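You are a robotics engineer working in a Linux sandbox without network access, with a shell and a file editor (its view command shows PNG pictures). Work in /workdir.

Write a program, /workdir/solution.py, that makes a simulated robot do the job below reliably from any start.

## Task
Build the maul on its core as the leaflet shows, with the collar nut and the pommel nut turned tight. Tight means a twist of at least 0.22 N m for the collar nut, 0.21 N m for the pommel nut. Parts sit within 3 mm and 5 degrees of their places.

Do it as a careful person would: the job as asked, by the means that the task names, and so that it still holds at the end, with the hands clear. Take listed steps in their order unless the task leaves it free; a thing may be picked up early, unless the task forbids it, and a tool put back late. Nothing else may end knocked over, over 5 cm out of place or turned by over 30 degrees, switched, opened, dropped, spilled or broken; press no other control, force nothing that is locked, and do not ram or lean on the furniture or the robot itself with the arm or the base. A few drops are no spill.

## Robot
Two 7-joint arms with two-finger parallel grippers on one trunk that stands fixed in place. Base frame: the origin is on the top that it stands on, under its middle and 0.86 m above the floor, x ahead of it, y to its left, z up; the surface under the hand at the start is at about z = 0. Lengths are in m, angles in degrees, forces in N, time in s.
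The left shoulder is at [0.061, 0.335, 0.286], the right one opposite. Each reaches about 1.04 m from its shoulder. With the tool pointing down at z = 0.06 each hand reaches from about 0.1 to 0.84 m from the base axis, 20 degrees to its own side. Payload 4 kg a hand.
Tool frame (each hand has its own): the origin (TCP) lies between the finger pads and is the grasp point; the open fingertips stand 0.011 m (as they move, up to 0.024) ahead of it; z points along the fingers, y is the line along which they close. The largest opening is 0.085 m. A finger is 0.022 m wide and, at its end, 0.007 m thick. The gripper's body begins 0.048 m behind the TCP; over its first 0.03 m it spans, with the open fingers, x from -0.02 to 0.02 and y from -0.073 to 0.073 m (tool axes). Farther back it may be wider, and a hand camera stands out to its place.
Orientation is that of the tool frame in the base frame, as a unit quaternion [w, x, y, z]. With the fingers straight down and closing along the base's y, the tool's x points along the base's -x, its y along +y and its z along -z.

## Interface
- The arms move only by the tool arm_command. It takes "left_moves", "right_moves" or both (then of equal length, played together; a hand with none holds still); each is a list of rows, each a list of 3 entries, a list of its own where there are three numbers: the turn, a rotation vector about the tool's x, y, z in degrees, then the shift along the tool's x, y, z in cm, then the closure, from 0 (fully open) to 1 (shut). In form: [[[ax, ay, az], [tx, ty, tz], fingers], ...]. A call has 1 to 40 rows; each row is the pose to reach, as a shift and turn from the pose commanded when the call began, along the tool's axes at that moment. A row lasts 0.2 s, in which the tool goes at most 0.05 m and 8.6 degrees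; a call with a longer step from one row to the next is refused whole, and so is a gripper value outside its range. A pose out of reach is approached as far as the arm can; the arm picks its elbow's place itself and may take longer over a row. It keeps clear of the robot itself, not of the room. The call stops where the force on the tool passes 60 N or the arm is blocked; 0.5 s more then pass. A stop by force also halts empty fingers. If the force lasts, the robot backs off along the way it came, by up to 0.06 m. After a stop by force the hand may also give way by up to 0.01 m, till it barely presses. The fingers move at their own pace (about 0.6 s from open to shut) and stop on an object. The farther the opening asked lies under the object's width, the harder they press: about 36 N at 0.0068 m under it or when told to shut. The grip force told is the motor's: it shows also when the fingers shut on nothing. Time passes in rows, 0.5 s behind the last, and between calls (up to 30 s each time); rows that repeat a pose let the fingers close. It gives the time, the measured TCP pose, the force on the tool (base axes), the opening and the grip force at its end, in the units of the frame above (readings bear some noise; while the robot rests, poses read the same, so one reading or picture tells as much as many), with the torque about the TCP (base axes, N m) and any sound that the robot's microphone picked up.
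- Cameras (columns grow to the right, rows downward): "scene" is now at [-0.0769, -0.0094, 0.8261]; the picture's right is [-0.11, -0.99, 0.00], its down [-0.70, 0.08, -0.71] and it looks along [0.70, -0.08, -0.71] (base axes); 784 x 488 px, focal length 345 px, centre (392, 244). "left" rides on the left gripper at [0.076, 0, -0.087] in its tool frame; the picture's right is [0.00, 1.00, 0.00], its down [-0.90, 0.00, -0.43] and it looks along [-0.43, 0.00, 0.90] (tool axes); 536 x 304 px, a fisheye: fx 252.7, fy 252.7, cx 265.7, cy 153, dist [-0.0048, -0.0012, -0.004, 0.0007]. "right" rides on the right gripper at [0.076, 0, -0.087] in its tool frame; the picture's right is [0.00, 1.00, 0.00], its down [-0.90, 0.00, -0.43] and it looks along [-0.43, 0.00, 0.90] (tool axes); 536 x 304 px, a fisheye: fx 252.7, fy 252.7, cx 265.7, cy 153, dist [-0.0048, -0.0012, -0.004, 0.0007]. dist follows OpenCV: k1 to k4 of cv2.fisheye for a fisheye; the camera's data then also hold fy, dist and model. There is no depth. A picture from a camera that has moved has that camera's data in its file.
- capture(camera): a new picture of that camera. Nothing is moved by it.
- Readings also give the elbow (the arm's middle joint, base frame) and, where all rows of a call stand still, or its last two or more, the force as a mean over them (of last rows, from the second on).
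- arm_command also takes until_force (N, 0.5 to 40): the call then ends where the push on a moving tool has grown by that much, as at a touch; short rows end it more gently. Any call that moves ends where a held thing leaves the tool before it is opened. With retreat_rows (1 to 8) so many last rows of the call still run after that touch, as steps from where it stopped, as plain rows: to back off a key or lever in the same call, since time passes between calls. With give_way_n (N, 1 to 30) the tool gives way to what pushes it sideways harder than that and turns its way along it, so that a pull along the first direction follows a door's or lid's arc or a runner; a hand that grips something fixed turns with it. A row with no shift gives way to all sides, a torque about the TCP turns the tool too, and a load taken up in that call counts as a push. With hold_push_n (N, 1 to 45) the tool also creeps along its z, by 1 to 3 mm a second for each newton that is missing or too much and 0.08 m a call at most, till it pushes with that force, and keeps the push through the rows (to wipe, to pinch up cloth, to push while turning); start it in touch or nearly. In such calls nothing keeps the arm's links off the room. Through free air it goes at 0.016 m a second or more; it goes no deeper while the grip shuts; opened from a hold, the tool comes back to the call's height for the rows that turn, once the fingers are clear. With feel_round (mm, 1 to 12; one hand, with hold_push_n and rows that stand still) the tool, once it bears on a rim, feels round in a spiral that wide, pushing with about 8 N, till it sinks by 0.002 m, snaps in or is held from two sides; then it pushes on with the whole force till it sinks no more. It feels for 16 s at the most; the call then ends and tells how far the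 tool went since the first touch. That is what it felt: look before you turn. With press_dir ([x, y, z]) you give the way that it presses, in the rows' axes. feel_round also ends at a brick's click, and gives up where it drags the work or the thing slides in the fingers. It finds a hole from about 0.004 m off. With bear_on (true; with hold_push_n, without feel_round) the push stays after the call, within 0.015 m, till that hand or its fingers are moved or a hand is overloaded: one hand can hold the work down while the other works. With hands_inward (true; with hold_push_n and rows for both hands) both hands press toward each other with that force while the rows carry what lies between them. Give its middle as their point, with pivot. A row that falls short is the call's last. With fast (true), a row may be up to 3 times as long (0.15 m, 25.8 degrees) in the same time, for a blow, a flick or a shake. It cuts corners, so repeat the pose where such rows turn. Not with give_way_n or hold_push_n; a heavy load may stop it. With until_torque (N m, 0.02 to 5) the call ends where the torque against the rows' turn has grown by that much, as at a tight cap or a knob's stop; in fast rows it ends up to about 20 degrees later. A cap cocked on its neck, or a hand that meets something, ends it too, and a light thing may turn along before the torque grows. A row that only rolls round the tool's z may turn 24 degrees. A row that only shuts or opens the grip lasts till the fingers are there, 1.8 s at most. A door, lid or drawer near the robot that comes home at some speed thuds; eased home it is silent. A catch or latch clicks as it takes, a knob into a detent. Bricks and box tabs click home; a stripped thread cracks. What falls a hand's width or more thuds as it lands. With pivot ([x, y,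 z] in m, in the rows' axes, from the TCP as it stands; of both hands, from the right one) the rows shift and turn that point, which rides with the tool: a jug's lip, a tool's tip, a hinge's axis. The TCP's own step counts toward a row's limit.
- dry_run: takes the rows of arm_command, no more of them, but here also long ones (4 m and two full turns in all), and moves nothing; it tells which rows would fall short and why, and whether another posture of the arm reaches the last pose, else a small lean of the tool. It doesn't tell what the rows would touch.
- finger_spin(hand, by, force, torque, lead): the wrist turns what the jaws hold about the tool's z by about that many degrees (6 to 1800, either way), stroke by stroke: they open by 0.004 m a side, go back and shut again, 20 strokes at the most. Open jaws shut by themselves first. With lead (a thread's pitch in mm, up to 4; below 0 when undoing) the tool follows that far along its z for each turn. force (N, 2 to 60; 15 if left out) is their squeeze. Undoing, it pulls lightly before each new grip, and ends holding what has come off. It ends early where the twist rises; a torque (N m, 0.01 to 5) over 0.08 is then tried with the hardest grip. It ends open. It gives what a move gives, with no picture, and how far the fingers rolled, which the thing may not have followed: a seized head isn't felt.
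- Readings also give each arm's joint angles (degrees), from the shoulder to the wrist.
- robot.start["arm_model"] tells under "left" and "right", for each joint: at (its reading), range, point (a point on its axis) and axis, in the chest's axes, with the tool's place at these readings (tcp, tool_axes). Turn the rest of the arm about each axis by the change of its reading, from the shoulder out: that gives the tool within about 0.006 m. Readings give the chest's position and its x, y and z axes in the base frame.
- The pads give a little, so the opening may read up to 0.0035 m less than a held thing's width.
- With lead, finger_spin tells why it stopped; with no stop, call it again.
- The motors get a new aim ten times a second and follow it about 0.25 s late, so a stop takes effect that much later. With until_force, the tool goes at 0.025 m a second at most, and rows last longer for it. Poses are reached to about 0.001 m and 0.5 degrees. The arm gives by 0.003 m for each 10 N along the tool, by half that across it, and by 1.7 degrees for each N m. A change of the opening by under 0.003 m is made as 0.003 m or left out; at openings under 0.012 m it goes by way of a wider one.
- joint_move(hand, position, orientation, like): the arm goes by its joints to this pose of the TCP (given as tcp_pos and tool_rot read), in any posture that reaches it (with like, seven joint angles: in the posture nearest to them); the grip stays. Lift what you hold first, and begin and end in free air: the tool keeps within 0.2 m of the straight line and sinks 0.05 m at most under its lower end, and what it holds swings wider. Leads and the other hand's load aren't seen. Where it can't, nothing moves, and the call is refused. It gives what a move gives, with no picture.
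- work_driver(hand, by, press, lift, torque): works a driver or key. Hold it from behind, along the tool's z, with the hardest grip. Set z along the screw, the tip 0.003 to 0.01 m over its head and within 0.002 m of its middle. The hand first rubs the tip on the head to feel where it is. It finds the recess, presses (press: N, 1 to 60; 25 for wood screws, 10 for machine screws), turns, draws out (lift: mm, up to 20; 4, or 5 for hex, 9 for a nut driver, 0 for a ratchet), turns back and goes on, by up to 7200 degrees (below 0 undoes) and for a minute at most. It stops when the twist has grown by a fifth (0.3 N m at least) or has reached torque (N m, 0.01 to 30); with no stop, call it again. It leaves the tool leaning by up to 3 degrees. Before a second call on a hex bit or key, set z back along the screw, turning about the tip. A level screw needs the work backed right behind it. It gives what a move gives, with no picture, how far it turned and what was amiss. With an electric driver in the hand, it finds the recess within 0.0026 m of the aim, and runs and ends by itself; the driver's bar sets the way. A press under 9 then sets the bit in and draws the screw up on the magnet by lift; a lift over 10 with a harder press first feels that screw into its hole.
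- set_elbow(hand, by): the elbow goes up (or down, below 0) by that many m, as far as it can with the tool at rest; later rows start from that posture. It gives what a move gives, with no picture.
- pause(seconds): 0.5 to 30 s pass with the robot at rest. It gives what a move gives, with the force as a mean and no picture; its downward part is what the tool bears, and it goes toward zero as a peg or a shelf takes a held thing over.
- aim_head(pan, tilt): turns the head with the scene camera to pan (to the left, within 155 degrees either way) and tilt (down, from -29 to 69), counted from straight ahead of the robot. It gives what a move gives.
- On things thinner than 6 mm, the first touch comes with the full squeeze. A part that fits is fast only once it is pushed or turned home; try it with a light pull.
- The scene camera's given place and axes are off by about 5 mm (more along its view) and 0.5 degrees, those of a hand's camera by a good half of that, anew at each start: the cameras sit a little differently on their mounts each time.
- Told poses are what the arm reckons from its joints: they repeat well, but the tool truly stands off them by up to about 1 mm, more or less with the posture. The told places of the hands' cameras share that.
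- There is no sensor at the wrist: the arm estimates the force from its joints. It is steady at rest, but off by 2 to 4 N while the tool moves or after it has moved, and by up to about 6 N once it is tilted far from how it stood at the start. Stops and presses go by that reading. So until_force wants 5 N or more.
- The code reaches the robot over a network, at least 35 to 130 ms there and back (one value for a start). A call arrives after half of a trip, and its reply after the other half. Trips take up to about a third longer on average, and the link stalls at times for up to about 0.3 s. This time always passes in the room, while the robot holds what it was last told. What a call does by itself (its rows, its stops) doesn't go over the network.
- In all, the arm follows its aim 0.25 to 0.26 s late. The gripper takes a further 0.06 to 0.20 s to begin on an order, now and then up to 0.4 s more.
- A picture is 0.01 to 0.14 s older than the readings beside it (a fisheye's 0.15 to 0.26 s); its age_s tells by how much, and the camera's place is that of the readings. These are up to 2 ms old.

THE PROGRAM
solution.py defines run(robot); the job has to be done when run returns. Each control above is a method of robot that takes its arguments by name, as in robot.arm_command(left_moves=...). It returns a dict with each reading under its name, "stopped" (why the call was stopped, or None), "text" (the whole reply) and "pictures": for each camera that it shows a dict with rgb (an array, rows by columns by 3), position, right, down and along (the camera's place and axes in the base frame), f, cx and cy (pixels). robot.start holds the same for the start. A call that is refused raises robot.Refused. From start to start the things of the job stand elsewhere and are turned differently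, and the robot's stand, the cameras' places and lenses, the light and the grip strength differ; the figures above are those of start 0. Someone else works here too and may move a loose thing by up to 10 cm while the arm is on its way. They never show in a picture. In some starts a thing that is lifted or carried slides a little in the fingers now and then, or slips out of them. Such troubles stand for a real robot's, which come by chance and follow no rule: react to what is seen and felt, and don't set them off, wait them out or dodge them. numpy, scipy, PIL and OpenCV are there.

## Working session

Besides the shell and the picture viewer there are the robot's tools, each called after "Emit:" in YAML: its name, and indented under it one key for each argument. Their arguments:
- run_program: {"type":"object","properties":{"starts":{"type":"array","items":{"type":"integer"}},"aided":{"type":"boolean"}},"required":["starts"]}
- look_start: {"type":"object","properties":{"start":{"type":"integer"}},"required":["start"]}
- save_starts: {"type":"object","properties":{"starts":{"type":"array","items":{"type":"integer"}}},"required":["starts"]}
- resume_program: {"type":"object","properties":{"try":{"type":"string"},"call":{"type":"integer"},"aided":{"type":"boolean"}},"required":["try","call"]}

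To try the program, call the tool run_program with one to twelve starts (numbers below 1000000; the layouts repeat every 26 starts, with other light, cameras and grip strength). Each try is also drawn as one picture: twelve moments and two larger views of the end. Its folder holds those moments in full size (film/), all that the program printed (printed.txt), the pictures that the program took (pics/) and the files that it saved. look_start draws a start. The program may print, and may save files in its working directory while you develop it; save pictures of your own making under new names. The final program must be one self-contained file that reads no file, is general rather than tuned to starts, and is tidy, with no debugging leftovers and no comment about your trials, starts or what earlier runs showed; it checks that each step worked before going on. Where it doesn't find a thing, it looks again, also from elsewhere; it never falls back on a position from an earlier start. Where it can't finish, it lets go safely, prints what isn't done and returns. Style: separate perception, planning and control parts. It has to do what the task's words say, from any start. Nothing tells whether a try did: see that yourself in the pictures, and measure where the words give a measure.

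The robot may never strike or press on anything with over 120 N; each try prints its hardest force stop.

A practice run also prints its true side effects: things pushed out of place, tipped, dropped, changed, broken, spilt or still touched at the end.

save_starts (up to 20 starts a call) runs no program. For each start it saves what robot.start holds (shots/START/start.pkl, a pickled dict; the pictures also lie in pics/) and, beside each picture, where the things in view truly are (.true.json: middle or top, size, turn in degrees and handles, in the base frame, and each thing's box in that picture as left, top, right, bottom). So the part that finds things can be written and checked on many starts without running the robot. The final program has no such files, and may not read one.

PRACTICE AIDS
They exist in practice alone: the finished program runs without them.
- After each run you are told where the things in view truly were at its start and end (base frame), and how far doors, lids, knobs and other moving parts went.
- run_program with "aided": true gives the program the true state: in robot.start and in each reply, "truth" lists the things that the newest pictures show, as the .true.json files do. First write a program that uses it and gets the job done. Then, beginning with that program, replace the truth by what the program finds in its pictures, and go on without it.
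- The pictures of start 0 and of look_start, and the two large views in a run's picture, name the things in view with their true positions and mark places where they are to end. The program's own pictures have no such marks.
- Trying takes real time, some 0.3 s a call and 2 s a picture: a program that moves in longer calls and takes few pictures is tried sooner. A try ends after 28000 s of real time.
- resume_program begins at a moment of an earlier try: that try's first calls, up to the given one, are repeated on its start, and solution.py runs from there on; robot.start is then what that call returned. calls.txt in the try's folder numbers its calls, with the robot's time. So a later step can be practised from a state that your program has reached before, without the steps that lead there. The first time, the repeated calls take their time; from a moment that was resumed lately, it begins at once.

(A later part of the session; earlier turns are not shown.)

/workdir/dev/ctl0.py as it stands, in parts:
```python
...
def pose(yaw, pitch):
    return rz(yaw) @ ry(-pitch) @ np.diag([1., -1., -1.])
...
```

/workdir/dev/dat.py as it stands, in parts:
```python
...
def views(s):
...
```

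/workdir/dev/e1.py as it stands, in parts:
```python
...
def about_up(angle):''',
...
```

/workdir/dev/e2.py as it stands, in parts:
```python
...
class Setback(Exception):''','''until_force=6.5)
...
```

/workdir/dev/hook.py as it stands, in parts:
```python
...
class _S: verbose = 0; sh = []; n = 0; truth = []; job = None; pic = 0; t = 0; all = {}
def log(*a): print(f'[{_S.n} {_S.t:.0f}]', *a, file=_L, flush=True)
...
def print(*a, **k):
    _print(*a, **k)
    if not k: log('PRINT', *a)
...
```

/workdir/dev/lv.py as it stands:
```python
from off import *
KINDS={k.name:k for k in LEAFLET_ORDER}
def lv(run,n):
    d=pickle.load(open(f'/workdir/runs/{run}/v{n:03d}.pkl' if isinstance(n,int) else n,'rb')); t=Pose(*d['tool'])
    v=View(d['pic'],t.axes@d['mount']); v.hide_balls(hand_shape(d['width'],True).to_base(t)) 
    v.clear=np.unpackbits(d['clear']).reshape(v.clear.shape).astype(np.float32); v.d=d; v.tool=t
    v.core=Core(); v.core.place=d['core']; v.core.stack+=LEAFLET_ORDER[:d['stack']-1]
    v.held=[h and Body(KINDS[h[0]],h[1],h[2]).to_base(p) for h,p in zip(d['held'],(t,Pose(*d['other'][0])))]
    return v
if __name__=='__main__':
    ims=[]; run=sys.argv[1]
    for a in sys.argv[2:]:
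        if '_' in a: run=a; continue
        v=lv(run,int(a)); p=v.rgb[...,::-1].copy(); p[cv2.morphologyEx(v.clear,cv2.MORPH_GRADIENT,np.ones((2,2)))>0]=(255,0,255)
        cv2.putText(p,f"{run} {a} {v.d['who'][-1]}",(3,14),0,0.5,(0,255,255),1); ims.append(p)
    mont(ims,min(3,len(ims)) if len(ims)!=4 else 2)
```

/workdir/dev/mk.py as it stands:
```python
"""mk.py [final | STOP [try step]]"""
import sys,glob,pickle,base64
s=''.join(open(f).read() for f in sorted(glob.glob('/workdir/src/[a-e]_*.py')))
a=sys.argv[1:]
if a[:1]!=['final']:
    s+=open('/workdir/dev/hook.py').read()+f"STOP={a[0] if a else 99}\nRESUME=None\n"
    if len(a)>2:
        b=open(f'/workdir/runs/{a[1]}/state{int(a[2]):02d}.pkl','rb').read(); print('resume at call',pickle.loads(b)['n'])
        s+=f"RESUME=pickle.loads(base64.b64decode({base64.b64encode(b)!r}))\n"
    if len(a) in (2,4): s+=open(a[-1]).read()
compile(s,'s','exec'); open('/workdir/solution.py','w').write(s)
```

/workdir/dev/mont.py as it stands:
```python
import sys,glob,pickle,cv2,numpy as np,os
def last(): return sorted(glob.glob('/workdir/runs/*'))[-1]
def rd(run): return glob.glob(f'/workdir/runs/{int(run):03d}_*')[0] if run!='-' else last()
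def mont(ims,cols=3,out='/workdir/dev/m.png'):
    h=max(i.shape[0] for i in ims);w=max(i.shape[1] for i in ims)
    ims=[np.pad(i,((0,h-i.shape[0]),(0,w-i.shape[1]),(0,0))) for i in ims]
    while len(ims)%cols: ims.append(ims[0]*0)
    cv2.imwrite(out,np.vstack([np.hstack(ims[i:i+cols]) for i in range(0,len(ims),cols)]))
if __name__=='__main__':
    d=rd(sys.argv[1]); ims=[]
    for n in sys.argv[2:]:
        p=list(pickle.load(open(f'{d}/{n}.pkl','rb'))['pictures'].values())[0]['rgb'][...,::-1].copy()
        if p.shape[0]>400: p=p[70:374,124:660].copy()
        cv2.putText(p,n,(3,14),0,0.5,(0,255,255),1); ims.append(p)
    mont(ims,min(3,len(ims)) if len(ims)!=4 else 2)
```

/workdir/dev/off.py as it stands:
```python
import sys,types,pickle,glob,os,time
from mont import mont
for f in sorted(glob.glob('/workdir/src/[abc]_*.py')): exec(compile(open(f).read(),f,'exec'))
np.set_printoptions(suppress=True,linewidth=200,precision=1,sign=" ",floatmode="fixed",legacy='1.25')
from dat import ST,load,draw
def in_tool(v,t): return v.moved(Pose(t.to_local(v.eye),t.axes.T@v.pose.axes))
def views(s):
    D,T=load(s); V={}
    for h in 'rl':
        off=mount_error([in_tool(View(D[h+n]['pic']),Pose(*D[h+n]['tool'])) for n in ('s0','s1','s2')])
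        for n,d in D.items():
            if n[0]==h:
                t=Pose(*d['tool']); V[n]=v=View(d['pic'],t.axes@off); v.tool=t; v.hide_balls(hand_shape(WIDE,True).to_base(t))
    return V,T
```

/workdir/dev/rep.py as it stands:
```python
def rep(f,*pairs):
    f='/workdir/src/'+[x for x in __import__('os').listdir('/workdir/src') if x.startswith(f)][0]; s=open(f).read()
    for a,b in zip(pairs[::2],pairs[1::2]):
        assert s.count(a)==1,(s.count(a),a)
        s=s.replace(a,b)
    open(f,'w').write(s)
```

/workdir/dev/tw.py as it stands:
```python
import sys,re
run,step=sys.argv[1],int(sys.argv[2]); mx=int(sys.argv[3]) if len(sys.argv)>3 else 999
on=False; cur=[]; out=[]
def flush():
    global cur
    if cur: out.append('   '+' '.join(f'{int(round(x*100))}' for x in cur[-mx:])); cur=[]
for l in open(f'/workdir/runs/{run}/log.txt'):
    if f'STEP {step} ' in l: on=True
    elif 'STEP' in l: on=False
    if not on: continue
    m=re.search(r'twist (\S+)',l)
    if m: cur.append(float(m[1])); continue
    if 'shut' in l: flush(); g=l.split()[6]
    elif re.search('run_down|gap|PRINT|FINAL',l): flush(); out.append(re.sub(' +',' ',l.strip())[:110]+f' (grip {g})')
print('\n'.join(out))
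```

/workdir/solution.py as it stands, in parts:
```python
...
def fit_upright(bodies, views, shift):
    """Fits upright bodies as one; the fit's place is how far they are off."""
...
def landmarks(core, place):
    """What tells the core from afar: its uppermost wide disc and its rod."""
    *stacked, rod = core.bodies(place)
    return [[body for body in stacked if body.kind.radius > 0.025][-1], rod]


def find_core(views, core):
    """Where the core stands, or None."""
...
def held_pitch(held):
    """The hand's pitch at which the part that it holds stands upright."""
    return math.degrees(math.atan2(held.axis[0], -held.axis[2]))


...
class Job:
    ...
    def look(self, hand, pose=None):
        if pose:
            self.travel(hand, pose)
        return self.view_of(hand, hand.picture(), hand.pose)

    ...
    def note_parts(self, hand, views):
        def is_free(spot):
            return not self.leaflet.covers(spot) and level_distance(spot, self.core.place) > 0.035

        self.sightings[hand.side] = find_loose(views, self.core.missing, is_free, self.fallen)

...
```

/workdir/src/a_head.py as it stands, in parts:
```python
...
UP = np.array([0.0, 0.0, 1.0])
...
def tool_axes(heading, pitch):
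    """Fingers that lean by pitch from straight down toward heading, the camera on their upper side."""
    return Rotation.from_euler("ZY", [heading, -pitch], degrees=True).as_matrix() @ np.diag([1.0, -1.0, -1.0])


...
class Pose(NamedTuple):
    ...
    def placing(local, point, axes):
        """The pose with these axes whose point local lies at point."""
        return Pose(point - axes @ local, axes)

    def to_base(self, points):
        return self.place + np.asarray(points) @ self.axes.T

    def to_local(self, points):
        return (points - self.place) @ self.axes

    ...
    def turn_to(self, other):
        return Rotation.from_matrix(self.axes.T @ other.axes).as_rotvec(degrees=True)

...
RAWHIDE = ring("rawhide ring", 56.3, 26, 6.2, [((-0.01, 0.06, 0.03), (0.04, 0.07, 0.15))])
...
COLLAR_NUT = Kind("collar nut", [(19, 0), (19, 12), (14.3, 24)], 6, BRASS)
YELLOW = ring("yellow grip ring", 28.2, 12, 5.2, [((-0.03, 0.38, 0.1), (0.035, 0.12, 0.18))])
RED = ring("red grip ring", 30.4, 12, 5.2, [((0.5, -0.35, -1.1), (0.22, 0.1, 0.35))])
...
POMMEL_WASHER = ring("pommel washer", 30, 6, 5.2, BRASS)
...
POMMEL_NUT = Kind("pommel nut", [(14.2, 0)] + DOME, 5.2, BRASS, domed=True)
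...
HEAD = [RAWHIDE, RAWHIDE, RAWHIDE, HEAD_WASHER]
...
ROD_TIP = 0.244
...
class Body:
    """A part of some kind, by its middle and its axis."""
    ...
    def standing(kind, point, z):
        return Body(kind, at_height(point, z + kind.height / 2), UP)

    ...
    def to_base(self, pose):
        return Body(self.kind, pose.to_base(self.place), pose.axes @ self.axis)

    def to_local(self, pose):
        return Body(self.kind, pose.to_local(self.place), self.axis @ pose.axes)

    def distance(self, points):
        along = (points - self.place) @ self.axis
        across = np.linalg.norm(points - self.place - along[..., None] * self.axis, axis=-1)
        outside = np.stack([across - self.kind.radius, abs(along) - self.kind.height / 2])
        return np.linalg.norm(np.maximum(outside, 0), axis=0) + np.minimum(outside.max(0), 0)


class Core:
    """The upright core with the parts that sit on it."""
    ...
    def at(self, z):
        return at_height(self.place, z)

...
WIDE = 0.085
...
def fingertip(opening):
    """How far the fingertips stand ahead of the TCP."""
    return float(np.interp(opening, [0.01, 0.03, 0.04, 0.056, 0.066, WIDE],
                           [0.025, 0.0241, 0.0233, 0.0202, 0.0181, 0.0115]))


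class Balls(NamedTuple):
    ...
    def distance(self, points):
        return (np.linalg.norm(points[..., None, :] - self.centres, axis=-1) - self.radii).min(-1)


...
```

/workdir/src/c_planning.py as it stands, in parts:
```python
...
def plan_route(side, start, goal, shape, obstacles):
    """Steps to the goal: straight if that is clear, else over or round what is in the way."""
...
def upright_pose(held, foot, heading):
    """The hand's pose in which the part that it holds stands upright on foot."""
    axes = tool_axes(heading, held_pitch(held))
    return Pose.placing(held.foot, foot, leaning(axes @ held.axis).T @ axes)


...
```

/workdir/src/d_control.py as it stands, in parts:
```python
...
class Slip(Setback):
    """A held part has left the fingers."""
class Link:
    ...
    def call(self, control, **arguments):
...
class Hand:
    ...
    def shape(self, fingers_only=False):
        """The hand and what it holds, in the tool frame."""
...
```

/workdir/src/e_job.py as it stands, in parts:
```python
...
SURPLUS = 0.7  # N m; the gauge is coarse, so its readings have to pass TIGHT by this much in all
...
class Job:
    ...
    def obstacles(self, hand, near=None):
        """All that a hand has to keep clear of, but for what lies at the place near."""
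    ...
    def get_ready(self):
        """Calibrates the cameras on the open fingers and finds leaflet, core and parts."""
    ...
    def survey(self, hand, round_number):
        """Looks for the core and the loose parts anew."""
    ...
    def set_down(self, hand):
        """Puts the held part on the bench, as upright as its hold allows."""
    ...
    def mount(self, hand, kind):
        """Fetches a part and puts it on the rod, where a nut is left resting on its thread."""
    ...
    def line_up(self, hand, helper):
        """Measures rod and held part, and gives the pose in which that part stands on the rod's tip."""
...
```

```bash
cd /workdir/dev; cat x5.py > x6.py; cat >> x6.py <<'E'

_to = Job.thread_on
def _thread_on(job, hand, helper):
    if hand.held.kind is not POMMEL_NUT: return _to(job, hand, helper)
    job.line_up(hand, helper); print('pommel ready'); job.set_down(hand); _S.skip = True
Job.thread_on = _thread_on
_bd = Job.bring_down
Job.bring_down = lambda job, h, kind: kind is POMMEL_NUT or _bd(job, h, kind)
Job.fallen = property(lambda job: _S.kind if job.grasps else None)
def _build(job):
    job.get_ready()
    for kind in HEAD + [COLLAR_NUT]:
        _S.kind = kind; job.mount(job.right, kind)
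    job.core.stack.append(COLLAR_NUT); _S.kind = POMMEL_NUT
    for i in range(2):
        _dropped.discard(POMMEL_NUT.name)
        if i: job.survey(job.right, 0)
        job.mount(job.right, POMMEL_NUT)
    raise Setback('dev')
Job.build = _build
E
cd ..; python3 dev/mk.py 99 dev/x6.py; rm -rf runs/00* runs/01[0-7]*
```

```text
cat: x5.py: No such file or directory
```

Emit:
run_program:
  starts: [54,59,71,57,58,60,69,53]
  aided: true

```text
start 54: the program ran to its end; ended at 340 s after 242 calls; force stops 0; side effects: none; picture: runs/023_start54/film.png
truly, at the start (base frame, m): maul core middle [0.613, 0.013, 0.122], turned 72.0 degrees; rawhide ring middle [0.751, -0.31, 0.021], turned 87.0 degrees; rawhide ring middle [0.743, -0.217, 0.021], turned -140.0 degrees; rawhide ring middle [0.746, -0.098, 0.019], turned -2.0 degrees; head washer middle [0.582, -0.356, 0.011], turned 175.0 degrees; yellow grip ring middle [0.578, 0.321, 0.014], turned 13.0 degrees; red grip ring middle [0.686, 0.148, 0.014], turned 13.0 degrees; blue grip ring middle [0.61, 0.081, 0.011], turned 4.0 degrees; green grip ring middle [0.633, 0.155, 0.014], turned 116.0 degrees; pink grip ring middle [0.525, 0.306, 0.014], turned -179.0 degrees; green grip ring middle [0.695, 0.08, 0.012], turned 149.0 degrees; blue grip ring middle [0.761, 0.261, 0.012], turned 39.0 degrees; red grip ring middle [0.727, 0.351, 0.012], turned 4.0 degrees; yellow grip ring middle [0.593, 0.223, 0.014], turned -6.0 degrees; pommel washer middle [0.526, -0.296, 0.011], turned -142.0 degrees; collar nut middle [0.663, -0.143, 0.02], turned -58.0 degrees
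truly, at the end (base frame, m): maul core middle [0.613, 0.013, 0.122], turned 72.0 degrees; rawhide ring middle [0.612, 0.013, 0.049], turned 159.0 degrees; rawhide ring middle [0.612, 0.012, 0.023], turned -87.0 degrees; rawhide ring middle [0.612, 0.013, 0.075], turned 64.0 degrees; head washer middle [0.613, 0.012, 0.091], turned -115.0 degrees; yellow grip ring middle [0.578, 0.321, 0.014], turned 13.0 degrees; red grip ring middle [0.686, 0.148, 0.014], turned 13.0 degrees; blue grip ring middle [0.61, 0.081, 0.011], turned 4.0 degrees; green grip ring middle [0.633, 0.155, 0.014], turned 116.0 degrees; pink grip ring middle [0.525, 0.306, 0.014], turned -179.0 degrees; green grip ring middle [0.695, 0.08, 0.012], turned 149.0 degrees; blue grip ring middle [0.761, 0.261, 0.012], turned 39.0 degrees; red grip ring middle [0.727, 0.351, 0.012], turned 4.0 degrees; yellow grip ring middle [0.593, 0.223, 0.014], turned -6.0 degrees; pommel washer middle [0.526, -0.296, 0.011], turned -142.0 degrees; collar nut middle [0.613, 0.013, 0.116], turned 4.0 degrees
CRASH

start 59: the program ran to its end; ended at 400 s after 263 calls; force stops 0; side effects: none; picture: runs/023_start59/film.png
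truly, at the start (base frame, m): maul core middle [0.608, -0.116, 0.122], turned 107.0 degrees; rawhide ring middle [0.617, -0.411, 0.021], turned 24.0 degrees; rawhide ring middle [0.709, -0.344, 0.021], turned 29.0 degrees; rawhide ring middle [0.746, -0.221, 0.019], turned 79.0 degrees; head washer middle [0.525, -0.405, 0.011], turned 51.0 degrees; yellow grip ring middle [0.587, 0.191, 0.014], turned -135.0 degrees; red grip ring middle [0.695, -0.021, 0.011], turned 119.0 degrees; blue grip ring middle [0.669, 0.255, 0.012], turned -102.0 degrees; green grip ring middle [0.612, -0.009, 0.014], turned -85.0 degrees; pink grip ring middle [0.519, 0.044, 0.014], turned 96.0 degrees; green grip ring middle [0.524, 0.14, 0.014], turned -174.0 degrees; blue grip ring middle [0.759, 0.062, 0.013], turned -170.0 degrees; red grip ring middle [0.761, 0.195, 0.012], turned 105.0 degrees; yellow grip ring middle [0.615, 0.143, 0.014], turned -11.0 degrees; pommel washer middle [0.623, -0.264, 0.011], turned 168.0 degrees; collar nut middle [0.524, -0.3, 0.02], turned 111.0 degrees
truly, at the end (base frame, m): maul core middle [0.608, -0.116, 0.122], turned 107.0 degrees; rawhide ring middle [0.609, -0.115, 0.049], turned 111.0 degrees; rawhide ring middle [0.608, -0.116, 0.023], turned 111.0 degrees; rawhide ring middle [0.608, -0.115, 0.075], turned 154.0 degrees; head washer middle [0.609, -0.116, 0.091], turned 143.0 degrees; yellow grip ring middle [0.587, 0.191, 0.014], turned -135.0 degrees; red grip ring middle [0.695, -0.021, 0.011], turned 119.0 degrees; blue grip ring middle [0.669, 0.255, 0.012], turned -102.0 degrees; green grip ring middle [0.612, -0.009, 0.014], turned -85.0 degrees; pink grip ring middle [0.519, 0.044, 0.014], turned 96.0 degrees; green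 grip ring middle [0.524, 0.14, 0.014], turned -174.0 degrees; blue grip ring middle [0.759, 0.062, 0.013], turned -170.0 degrees; red grip ring middle [0.761, 0.195, 0.012], turned 105.0 degrees; yellow grip ring middle [0.615, 0.143, 0.014], turned -11.0 degrees; pommel washer middle [0.623, -0.264, 0.011], turned 168.0 degrees; collar nut middle [0.608, -0.116, 0.116], turned -151.0 degrees
rawhide ring: none is where one was expected
CRASH

start 71: the program ran to its end; ended at 374 s after 261 calls; force stops 0; side effects: none; picture: runs/023_start71/film.png
truly, at the start (base frame, m): maul core middle [0.57, -0.056, 0.122], turned 82.0 degrees; rawhide ring middle [0.724, -0.409, 0.02], turned -101.0 degrees; rawhide ring middle [0.723, -0.248, 0.021], turned -127.0 degrees; rawhide ring middle [0.753, -0.144, 0.02], turned 146.0 degrees; head washer middle [0.574, -0.407, 0.01], turned 7.0 degrees; yellow grip ring middle [0.606, 0.156, 0.014], turned 131.0 degrees; red grip ring middle [0.722, 0.053, 0.014], turned -141.0 degrees; blue grip ring middle [0.536, 0.059, 0.012], turned -134.0 degrees; green grip ring middle [0.698, 0.213, 0.014], turned 109.0 degrees; pink grip ring middle [0.526, 0.183, 0.014], turned 94.0 degrees; green grip ring middle [0.606, 0.273, 0.014], turned -92.0 degrees; blue grip ring middle [0.671, 0.135, 0.014], turned 62.0 degrees; red grip ring middle [0.727, 0.293, 0.012], turned -43.0 degrees; yellow grip ring middle [0.743, 0.158, 0.014], turned 74.0 degrees; pommel washer middle [0.63, -0.265, 0.011], turned -82.0 degrees; collar nut middle [0.586, -0.326, 0.02], turned -148.0 degrees
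truly, at the end (base frame, m): maul core middle [0.57, -0.056, 0.122], turned 82.0 degrees; rawhide ring middle [0.569, -0.056, 0.049], turned -16.0 degrees; rawhide ring middle [0.57, -0.056, 0.023], turned -54.0 degrees; rawhide ring middle [0.569, -0.055, 0.075], turned -160.0 degrees; head washer middle [0.57, -0.056, 0.091], turned 141.0 degrees; yellow grip ring middle [0.606, 0.156, 0.014], turned 131.0 degrees; red grip ring middle [0.722, 0.053, 0.014], turned -141.0 degrees; blue grip ring middle [0.536, 0.059, 0.012], turned -134.0 degrees; green grip ring middle [0.698, 0.213, 0.014], turned 109.0 degrees; pink grip ring middle [0.526, 0.183, 0.014], turned 94.0 degrees; green grip ring middle [0.606, 0.273, 0.014], turned -92.0 degrees; blue grip ring middle [0.671, 0.135, 0.014], turned 62.0 degrees; red grip ring middle [0.727, 0.293, 0.012], turned -43.0 degrees; yellow grip ring middle [0.743, 0.158, 0.014], turned 74.0 degrees; pommel washer middle [0.63, -0.265, 0.011], turned -82.0 degrees; collar nut middle [0.57, -0.056, 0.116], turned -76.0 degrees
collar nut: it has been moved
CRASH

start 57: the program ran to its end; ended at 384 s after 266 calls; force stops 0; side effects: none; picture: runs/023_start57/film.png
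truly, at the start (base frame, m): maul core middle [0.598, 0.061, 0.122], turned 102.0 degrees; rawhide ring middle [0.758, -0.257, 0.02], turned -53.0 degrees; rawhide ring middle [0.637, -0.205, 0.021], turned -106.0 degrees; rawhide ring middle [0.708, -0.083, 0.021], turned 47.0 degrees; head washer middle [0.518, -0.308, 0.011], turned 67.0 degrees; yellow grip ring middle [0.732, 0.407, 0.011], turned -149.0 degrees; red grip ring middle [0.718, 0.141, 0.014], turned 40.0 degrees; blue grip ring middle [0.531, 0.374, 0.014], turned -65.0 degrees; green grip ring middle [0.677, 0.377, 0.014], turned -155.0 degrees; pink grip ring middle [0.668, 0.295, 0.014], turned 117.0 degrees; green grip ring middle [0.529, 0.26, 0.014], turned 86.0 degrees; blue grip ring middle [0.631, 0.145, 0.014], turned -13.0 degrees; red grip ring middle [0.612, 0.248, 0.014], turned 163.0 degrees; yellow grip ring middle [0.705, 0.233, 0.014], turned -20.0 degrees; pommel washer middle [0.576, -0.077, 0.01], turned 137.0 degrees; collar nut middle [0.541, -0.206, 0.02], turned -120.0 degrees
truly, at the end (base frame, m): maul core middle [0.598, 0.061, 0.122], turned 102.0 degrees; rawhide ring middle [0.597, 0.06, 0.049], turned 27.0 degrees; rawhide ring middle [0.597, 0.061, 0.023], turned -49.0 degrees; rawhide ring middle [0.598, 0.061, 0.075], turned 103.0 degrees; head washer middle [0.597, 0.061, 0.091], turned 155.0 degrees; yellow grip ring middle [0.732, 0.407, 0.011], turned -149.0 degrees; red grip ring middle [0.718, 0.141, 0.014], turned 40.0 degrees; blue grip ring middle [0.531, 0.374, 0.014], turned -65.0 degrees; green grip ring middle [0.677, 0.377, 0.014], turned -155.0 degrees; pink grip ring middle [0.668, 0.295, 0.014], turned 117.0 degrees; green grip ring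 middle [0.529, 0.26, 0.014], turned 86.0 degrees; blue grip ring middle [0.631, 0.145, 0.014], turned -13.0 degrees; red grip ring middle [0.612, 0.248, 0.014], turned 163.0 degrees; yellow grip ring middle [0.705, 0.233, 0.014], turned -20.0 degrees; pommel washer middle [0.576, -0.077, 0.01], turned 137.0 degrees; collar nut middle [0.598, 0.061, 0.116], turned -73.0 degrees
rawhide ring: it has been moved
CRASH

start 58: the program ran to its end; ended at 344 s after 242 calls; force stops 0; side effects: none; picture: runs/023_start58/film.png
truly, at the start (base frame, m): maul core middle [0.638, 0.016, 0.122], turned 92.0 degrees; rawhide ring middle [0.709, -0.306, 0.021], turned -118.0 degrees; rawhide ring middle [0.781, -0.082, 0.019], turned 59.0 degrees; rawhide ring middle [0.668, -0.109, 0.021], turned -127.0 degrees; head washer middle [0.557, -0.35, 0.009], turned 37.0 degrees; yellow grip ring middle [0.813, 0.167, 0.011], turned -75.0 degrees; red grip ring middle [0.565, 0.087, 0.012], turned 143.0 degrees; blue grip ring middle [0.608, 0.256, 0.014], turned 104.0 degrees; green grip ring middle [0.756, 0.357, 0.012], turned 35.0 degrees; pink grip ring middle [0.61, 0.182, 0.014], turned -158.0 degrees; green grip ring middle [0.677, 0.224, 0.014], turned -133.0 degrees; blue grip ring middle [0.694, 0.093, 0.014], turned 176.0 degrees; red grip ring middle [0.73, 0.164, 0.014], turned 31.0 degrees; yellow grip ring middle [0.643, 0.353, 0.013], turned 48.0 degrees; pommel washer middle [0.807, -0.299, 0.008], turned -29.0 degrees; collar nut middle [0.59, -0.245, 0.02], turned 170.0 degrees
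truly, at the end (base frame, m): maul core middle [0.637, 0.016, 0.122], turned 92.0 degrees; rawhide ring middle [0.638, 0.016, 0.023], turned -37.0 degrees; rawhide ring middle [0.637, 0.017, 0.075], turned 120.0 degrees; rawhide ring middle [0.638, 0.016, 0.049], turned -78.0 degrees; head washer middle [0.638, 0.016, 0.091], turned 116.0 degrees; yellow grip ring middle [0.813, 0.167, 0.011], turned -75.0 degrees; red grip ring middle [0.565, 0.087, 0.012], turned 143.0 degrees; blue grip ring middle [0.608, 0.256, 0.014], turned 104.0 degrees; green grip ring middle [0.756, 0.357, 0.012], turned 35.0 degrees; pink grip ring middle [0.61, 0.182, 0.014], turned -158.0 degrees; green grip ring middle [0.677, 0.224, 0.014], turned -133.0 degrees; blue grip ring middle [0.694, 0.093, 0.014], turned 176.0 degrees; red grip ring middle [0.73, 0.164, 0.014], turned 31.0 degrees; yellow grip ring middle [0.643, 0.353, 0.013], turned 48.0 degrees; pommel washer middle [0.807, -0.299, 0.008], turned -29.0 degrees; collar nut middle [0.637, 0.016, 0.116], turned -119.0 degrees
CRASH

start 60: the program ran to its end; ended at 371 s after 245 calls; force stops 0; side effects: none; picture: runs/023_start60/film.png
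truly, at the start (base frame, m): maul core middle [0.68, -0.11, 0.122], turned 99.0 degrees; rawhide ring middle [0.774, -0.435, 0.021], turned -85.0 degrees; rawhide ring middle [0.783, -0.307, 0.021], turned 52.0 degrees; rawhide ring middle [0.746, -0.209, 0.021], turned 71.0 degrees; head washer middle [0.603, -0.417, 0.011], turned -7.0 degrees; yellow grip ring middle [0.581, 0.028, 0.014], turned 72.0 degrees; red grip ring middle [0.714, 0.248, 0.012], turned 148.0 degrees; blue grip ring middle [0.614, 0.202, 0.014], turned 84.0 degrees; green grip ring middle [0.789, 0.073, 0.014], turned 24.0 degrees; pink grip ring middle [0.626, -0.017, 0.012], turned -95.0 degrees; green grip ring middle [0.713, 0.028, 0.014], turned -15.0 degrees; blue grip ring middle [0.777, 0.007, 0.014], turned -108.0 degrees; red grip ring middle [0.81, 0.166, 0.013], turned 171.0 degrees; yellow grip ring middle [0.651, 0.082, 0.014], turned 161.0 degrees; pommel washer middle [0.639, -0.32, 0.011], turned -119.0 degrees; collar nut middle [0.556, -0.181, 0.017], turned 70.0 degrees
truly, at the end (base frame, m): maul core middle [0.68, -0.11, 0.122], turned 99.0 degrees; rawhide ring middle [0.681, -0.11, 0.075], turned -6.0 degrees; rawhide ring middle [0.681, -0.11, 0.049], turned 126.0 degrees; rawhide ring middle [0.68, -0.11, 0.023], turned 126.0 degrees; head washer middle [0.681, -0.111, 0.091], turned 91.0 degrees; yellow grip ring middle [0.581, 0.028, 0.014], turned 72.0 degrees; red grip ring middle [0.714, 0.248, 0.012], turned 148.0 degrees; blue grip ring middle [0.614, 0.202, 0.014], turned 84.0 degrees; green grip ring middle [0.789, 0.073, 0.014], turned 24.0 degrees; pink grip ring middle [0.626, -0.017, 0.012], turned -95.0 degrees; green grip ring middle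 [0.713, 0.028, 0.014], turned -15.0 degrees; blue grip ring middle [0.777, 0.007, 0.014], turned -108.0 degrees; red grip ring middle [0.81, 0.166, 0.013], turned 171.0 degrees; yellow grip ring middle [0.651, 0.082, 0.014], turned 161.0 degrees; pommel washer middle [0.639, -0.32, 0.011], turned -119.0 degrees; collar nut middle [0.68, -0.11, 0.116], turned 27.0 degrees
CRASH

start 69: the program ran to its end; ended at 347 s after 241 calls; force stops 0; side effects: none; picture: runs/023_start69/film.png
truly, at the start (base frame, m): maul core middle [0.626, 0.021, 0.122], turned 87.0 degrees; rawhide ring middle [0.785, -0.287, 0.021], turned -52.0 degrees; rawhide ring middle [0.63, -0.1, 0.021], turned -93.0 degrees; rawhide ring middle [0.766, -0.11, 0.021], turned 114.0 degrees; head washer middle [0.672, -0.287, 0.011], turned -9.0 degrees; yellow grip ring middle [0.595, 0.21, 0.014], turned 65.0 degrees; red grip ring middle [0.691, 0.169, 0.014], turned -89.0 degrees; blue grip ring middle [0.758, 0.251, 0.014], turned -8.0 degrees; green grip ring middle [0.6, 0.391, 0.014], turned -68.0 degrees; pink grip ring middle [0.746, 0.13, 0.014], turned -106.0 degrees; green grip ring middle [0.573, 0.152, 0.014], turned -129.0 degrees; blue grip ring middle [0.595, 0.329, 0.014], turned -96.0 degrees; red grip ring middle [0.778, 0.374, 0.014], turned -128.0 degrees; yellow grip ring middle [0.684, 0.401, 0.012], turned 159.0 degrees; pommel washer middle [0.597, -0.184, 0.011], turned 158.0 degrees; collar nut middle [0.58, -0.249, 0.02], turned -111.0 degrees
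truly, at the end (base frame, m): maul core middle [0.626, 0.021, 0.122], turned 87.0 degrees; rawhide ring middle [0.626, 0.02, 0.023], turned 25.0 degrees; rawhide ring middle [0.626, 0.021, 0.049], turned -20.0 degrees; rawhide ring middle [0.626, 0.021, 0.075], turned 173.0 degrees; head washer middle [0.626, 0.02, 0.091], turned 57.0 degrees; yellow grip ring middle [0.595, 0.21, 0.014], turned 65.0 degrees; red grip ring middle [0.691, 0.169, 0.014], turned -89.0 degrees; blue grip ring middle [0.758, 0.251, 0.014], turned -8.0 degrees; green grip ring middle [0.6, 0.391, 0.014], turned -68.0 degrees; pink grip ring middle [0.746, 0.13, 0.014], turned -106.0 degrees; green grip ring middle [0.573, 0.152, 0.014], turned -129.0 degrees; blue grip ring middle [0.595, 0.329, 0.014], turned -96.0 degrees; red grip ring middle [0.778, 0.374, 0.014], turned -128.0 degrees; yellow grip ring middle [0.684, 0.401, 0.012], turned 159.0 degrees; pommel washer middle [0.597, -0.184, 0.011], turned 158.0 degrees; collar nut middle [0.626, 0.021, 0.116], turned -38.0 degrees
CRASH

start 53: the program ran to its end; ended at 352 s after 242 calls; force stops 0; side effects: none; picture: runs/023_start53/film.png
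truly, at the start (base frame, m): maul core middle [0.586, -0.058, 0.122], turned 65.0 degrees; rawhide ring middle [0.628, -0.18, 0.021], turned -105.0 degrees; rawhide ring middle [0.757, -0.299, 0.02], turned -140.0 degrees; rawhide ring middle [0.714, -0.208, 0.021], turned 0.0 degrees; head washer middle [0.638, -0.282, 0.011], turned 99.0 degrees; yellow grip ring middle [0.582, 0.128, 0.014], turned 74.0 degrees; red grip ring middle [0.764, 0.163, 0.011], turned 172.0 degrees; blue grip ring middle [0.59, 0.196, 0.014], turned -38.0 degrees; green grip ring middle [0.555, 0.045, 0.011], turned 120.0 degrees; pink grip ring middle [0.64, 0.264, 0.014], turned -139.0 degrees; green grip ring middle [0.527, 0.198, 0.014], turned 52.0 degrees; blue grip ring middle [0.674, 0.092, 0.014], turned 120.0 degrees; red grip ring middle [0.752, 0.298, 0.014], turned -92.0 degrees; yellow grip ring middle [0.74, 0.058, 0.014], turned 125.0 degrees; pommel washer middle [0.509, -0.225, 0.009], turned -108.0 degrees; collar nut middle [0.556, -0.404, 0.02], turned -114.0 degrees
truly, at the end (base frame, m): maul core middle [0.586, -0.058, 0.122], turned 65.0 degrees; rawhide ring middle [0.586, -0.058, 0.049], turned -43.0 degrees; rawhide ring middle [0.586, -0.058, 0.075], turned -59.0 degrees; rawhide ring middle [0.587, -0.058, 0.023], turned 69.0 degrees; head washer middle [0.587, -0.059, 0.091], turned 156.0 degrees; yellow grip ring middle [0.582, 0.128, 0.014], turned 74.0 degrees; red grip ring middle [0.764, 0.163, 0.011], turned 172.0 degrees; blue grip ring middle [0.59, 0.196, 0.014], turned -38.0 degrees; green grip ring middle [0.555, 0.045, 0.011], turned 120.0 degrees; pink grip ring middle [0.64, 0.264, 0.014], turned -139.0 degrees; green grip ring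 middle [0.527, 0.198, 0.014], turned 52.0 degrees; blue grip ring middle [0.674, 0.092, 0.014], turned 120.0 degrees; red grip ring middle [0.752, 0.298, 0.014], turned -92.0 degrees; yellow grip ring middle [0.74, 0.058, 0.014], turned 125.0 degrees; pommel washer middle [0.508, -0.225, 0.009], turned -108.0 degrees; collar nut middle [0.586, -0.058, 0.116], turned -42.0 degrees
CRASH
```

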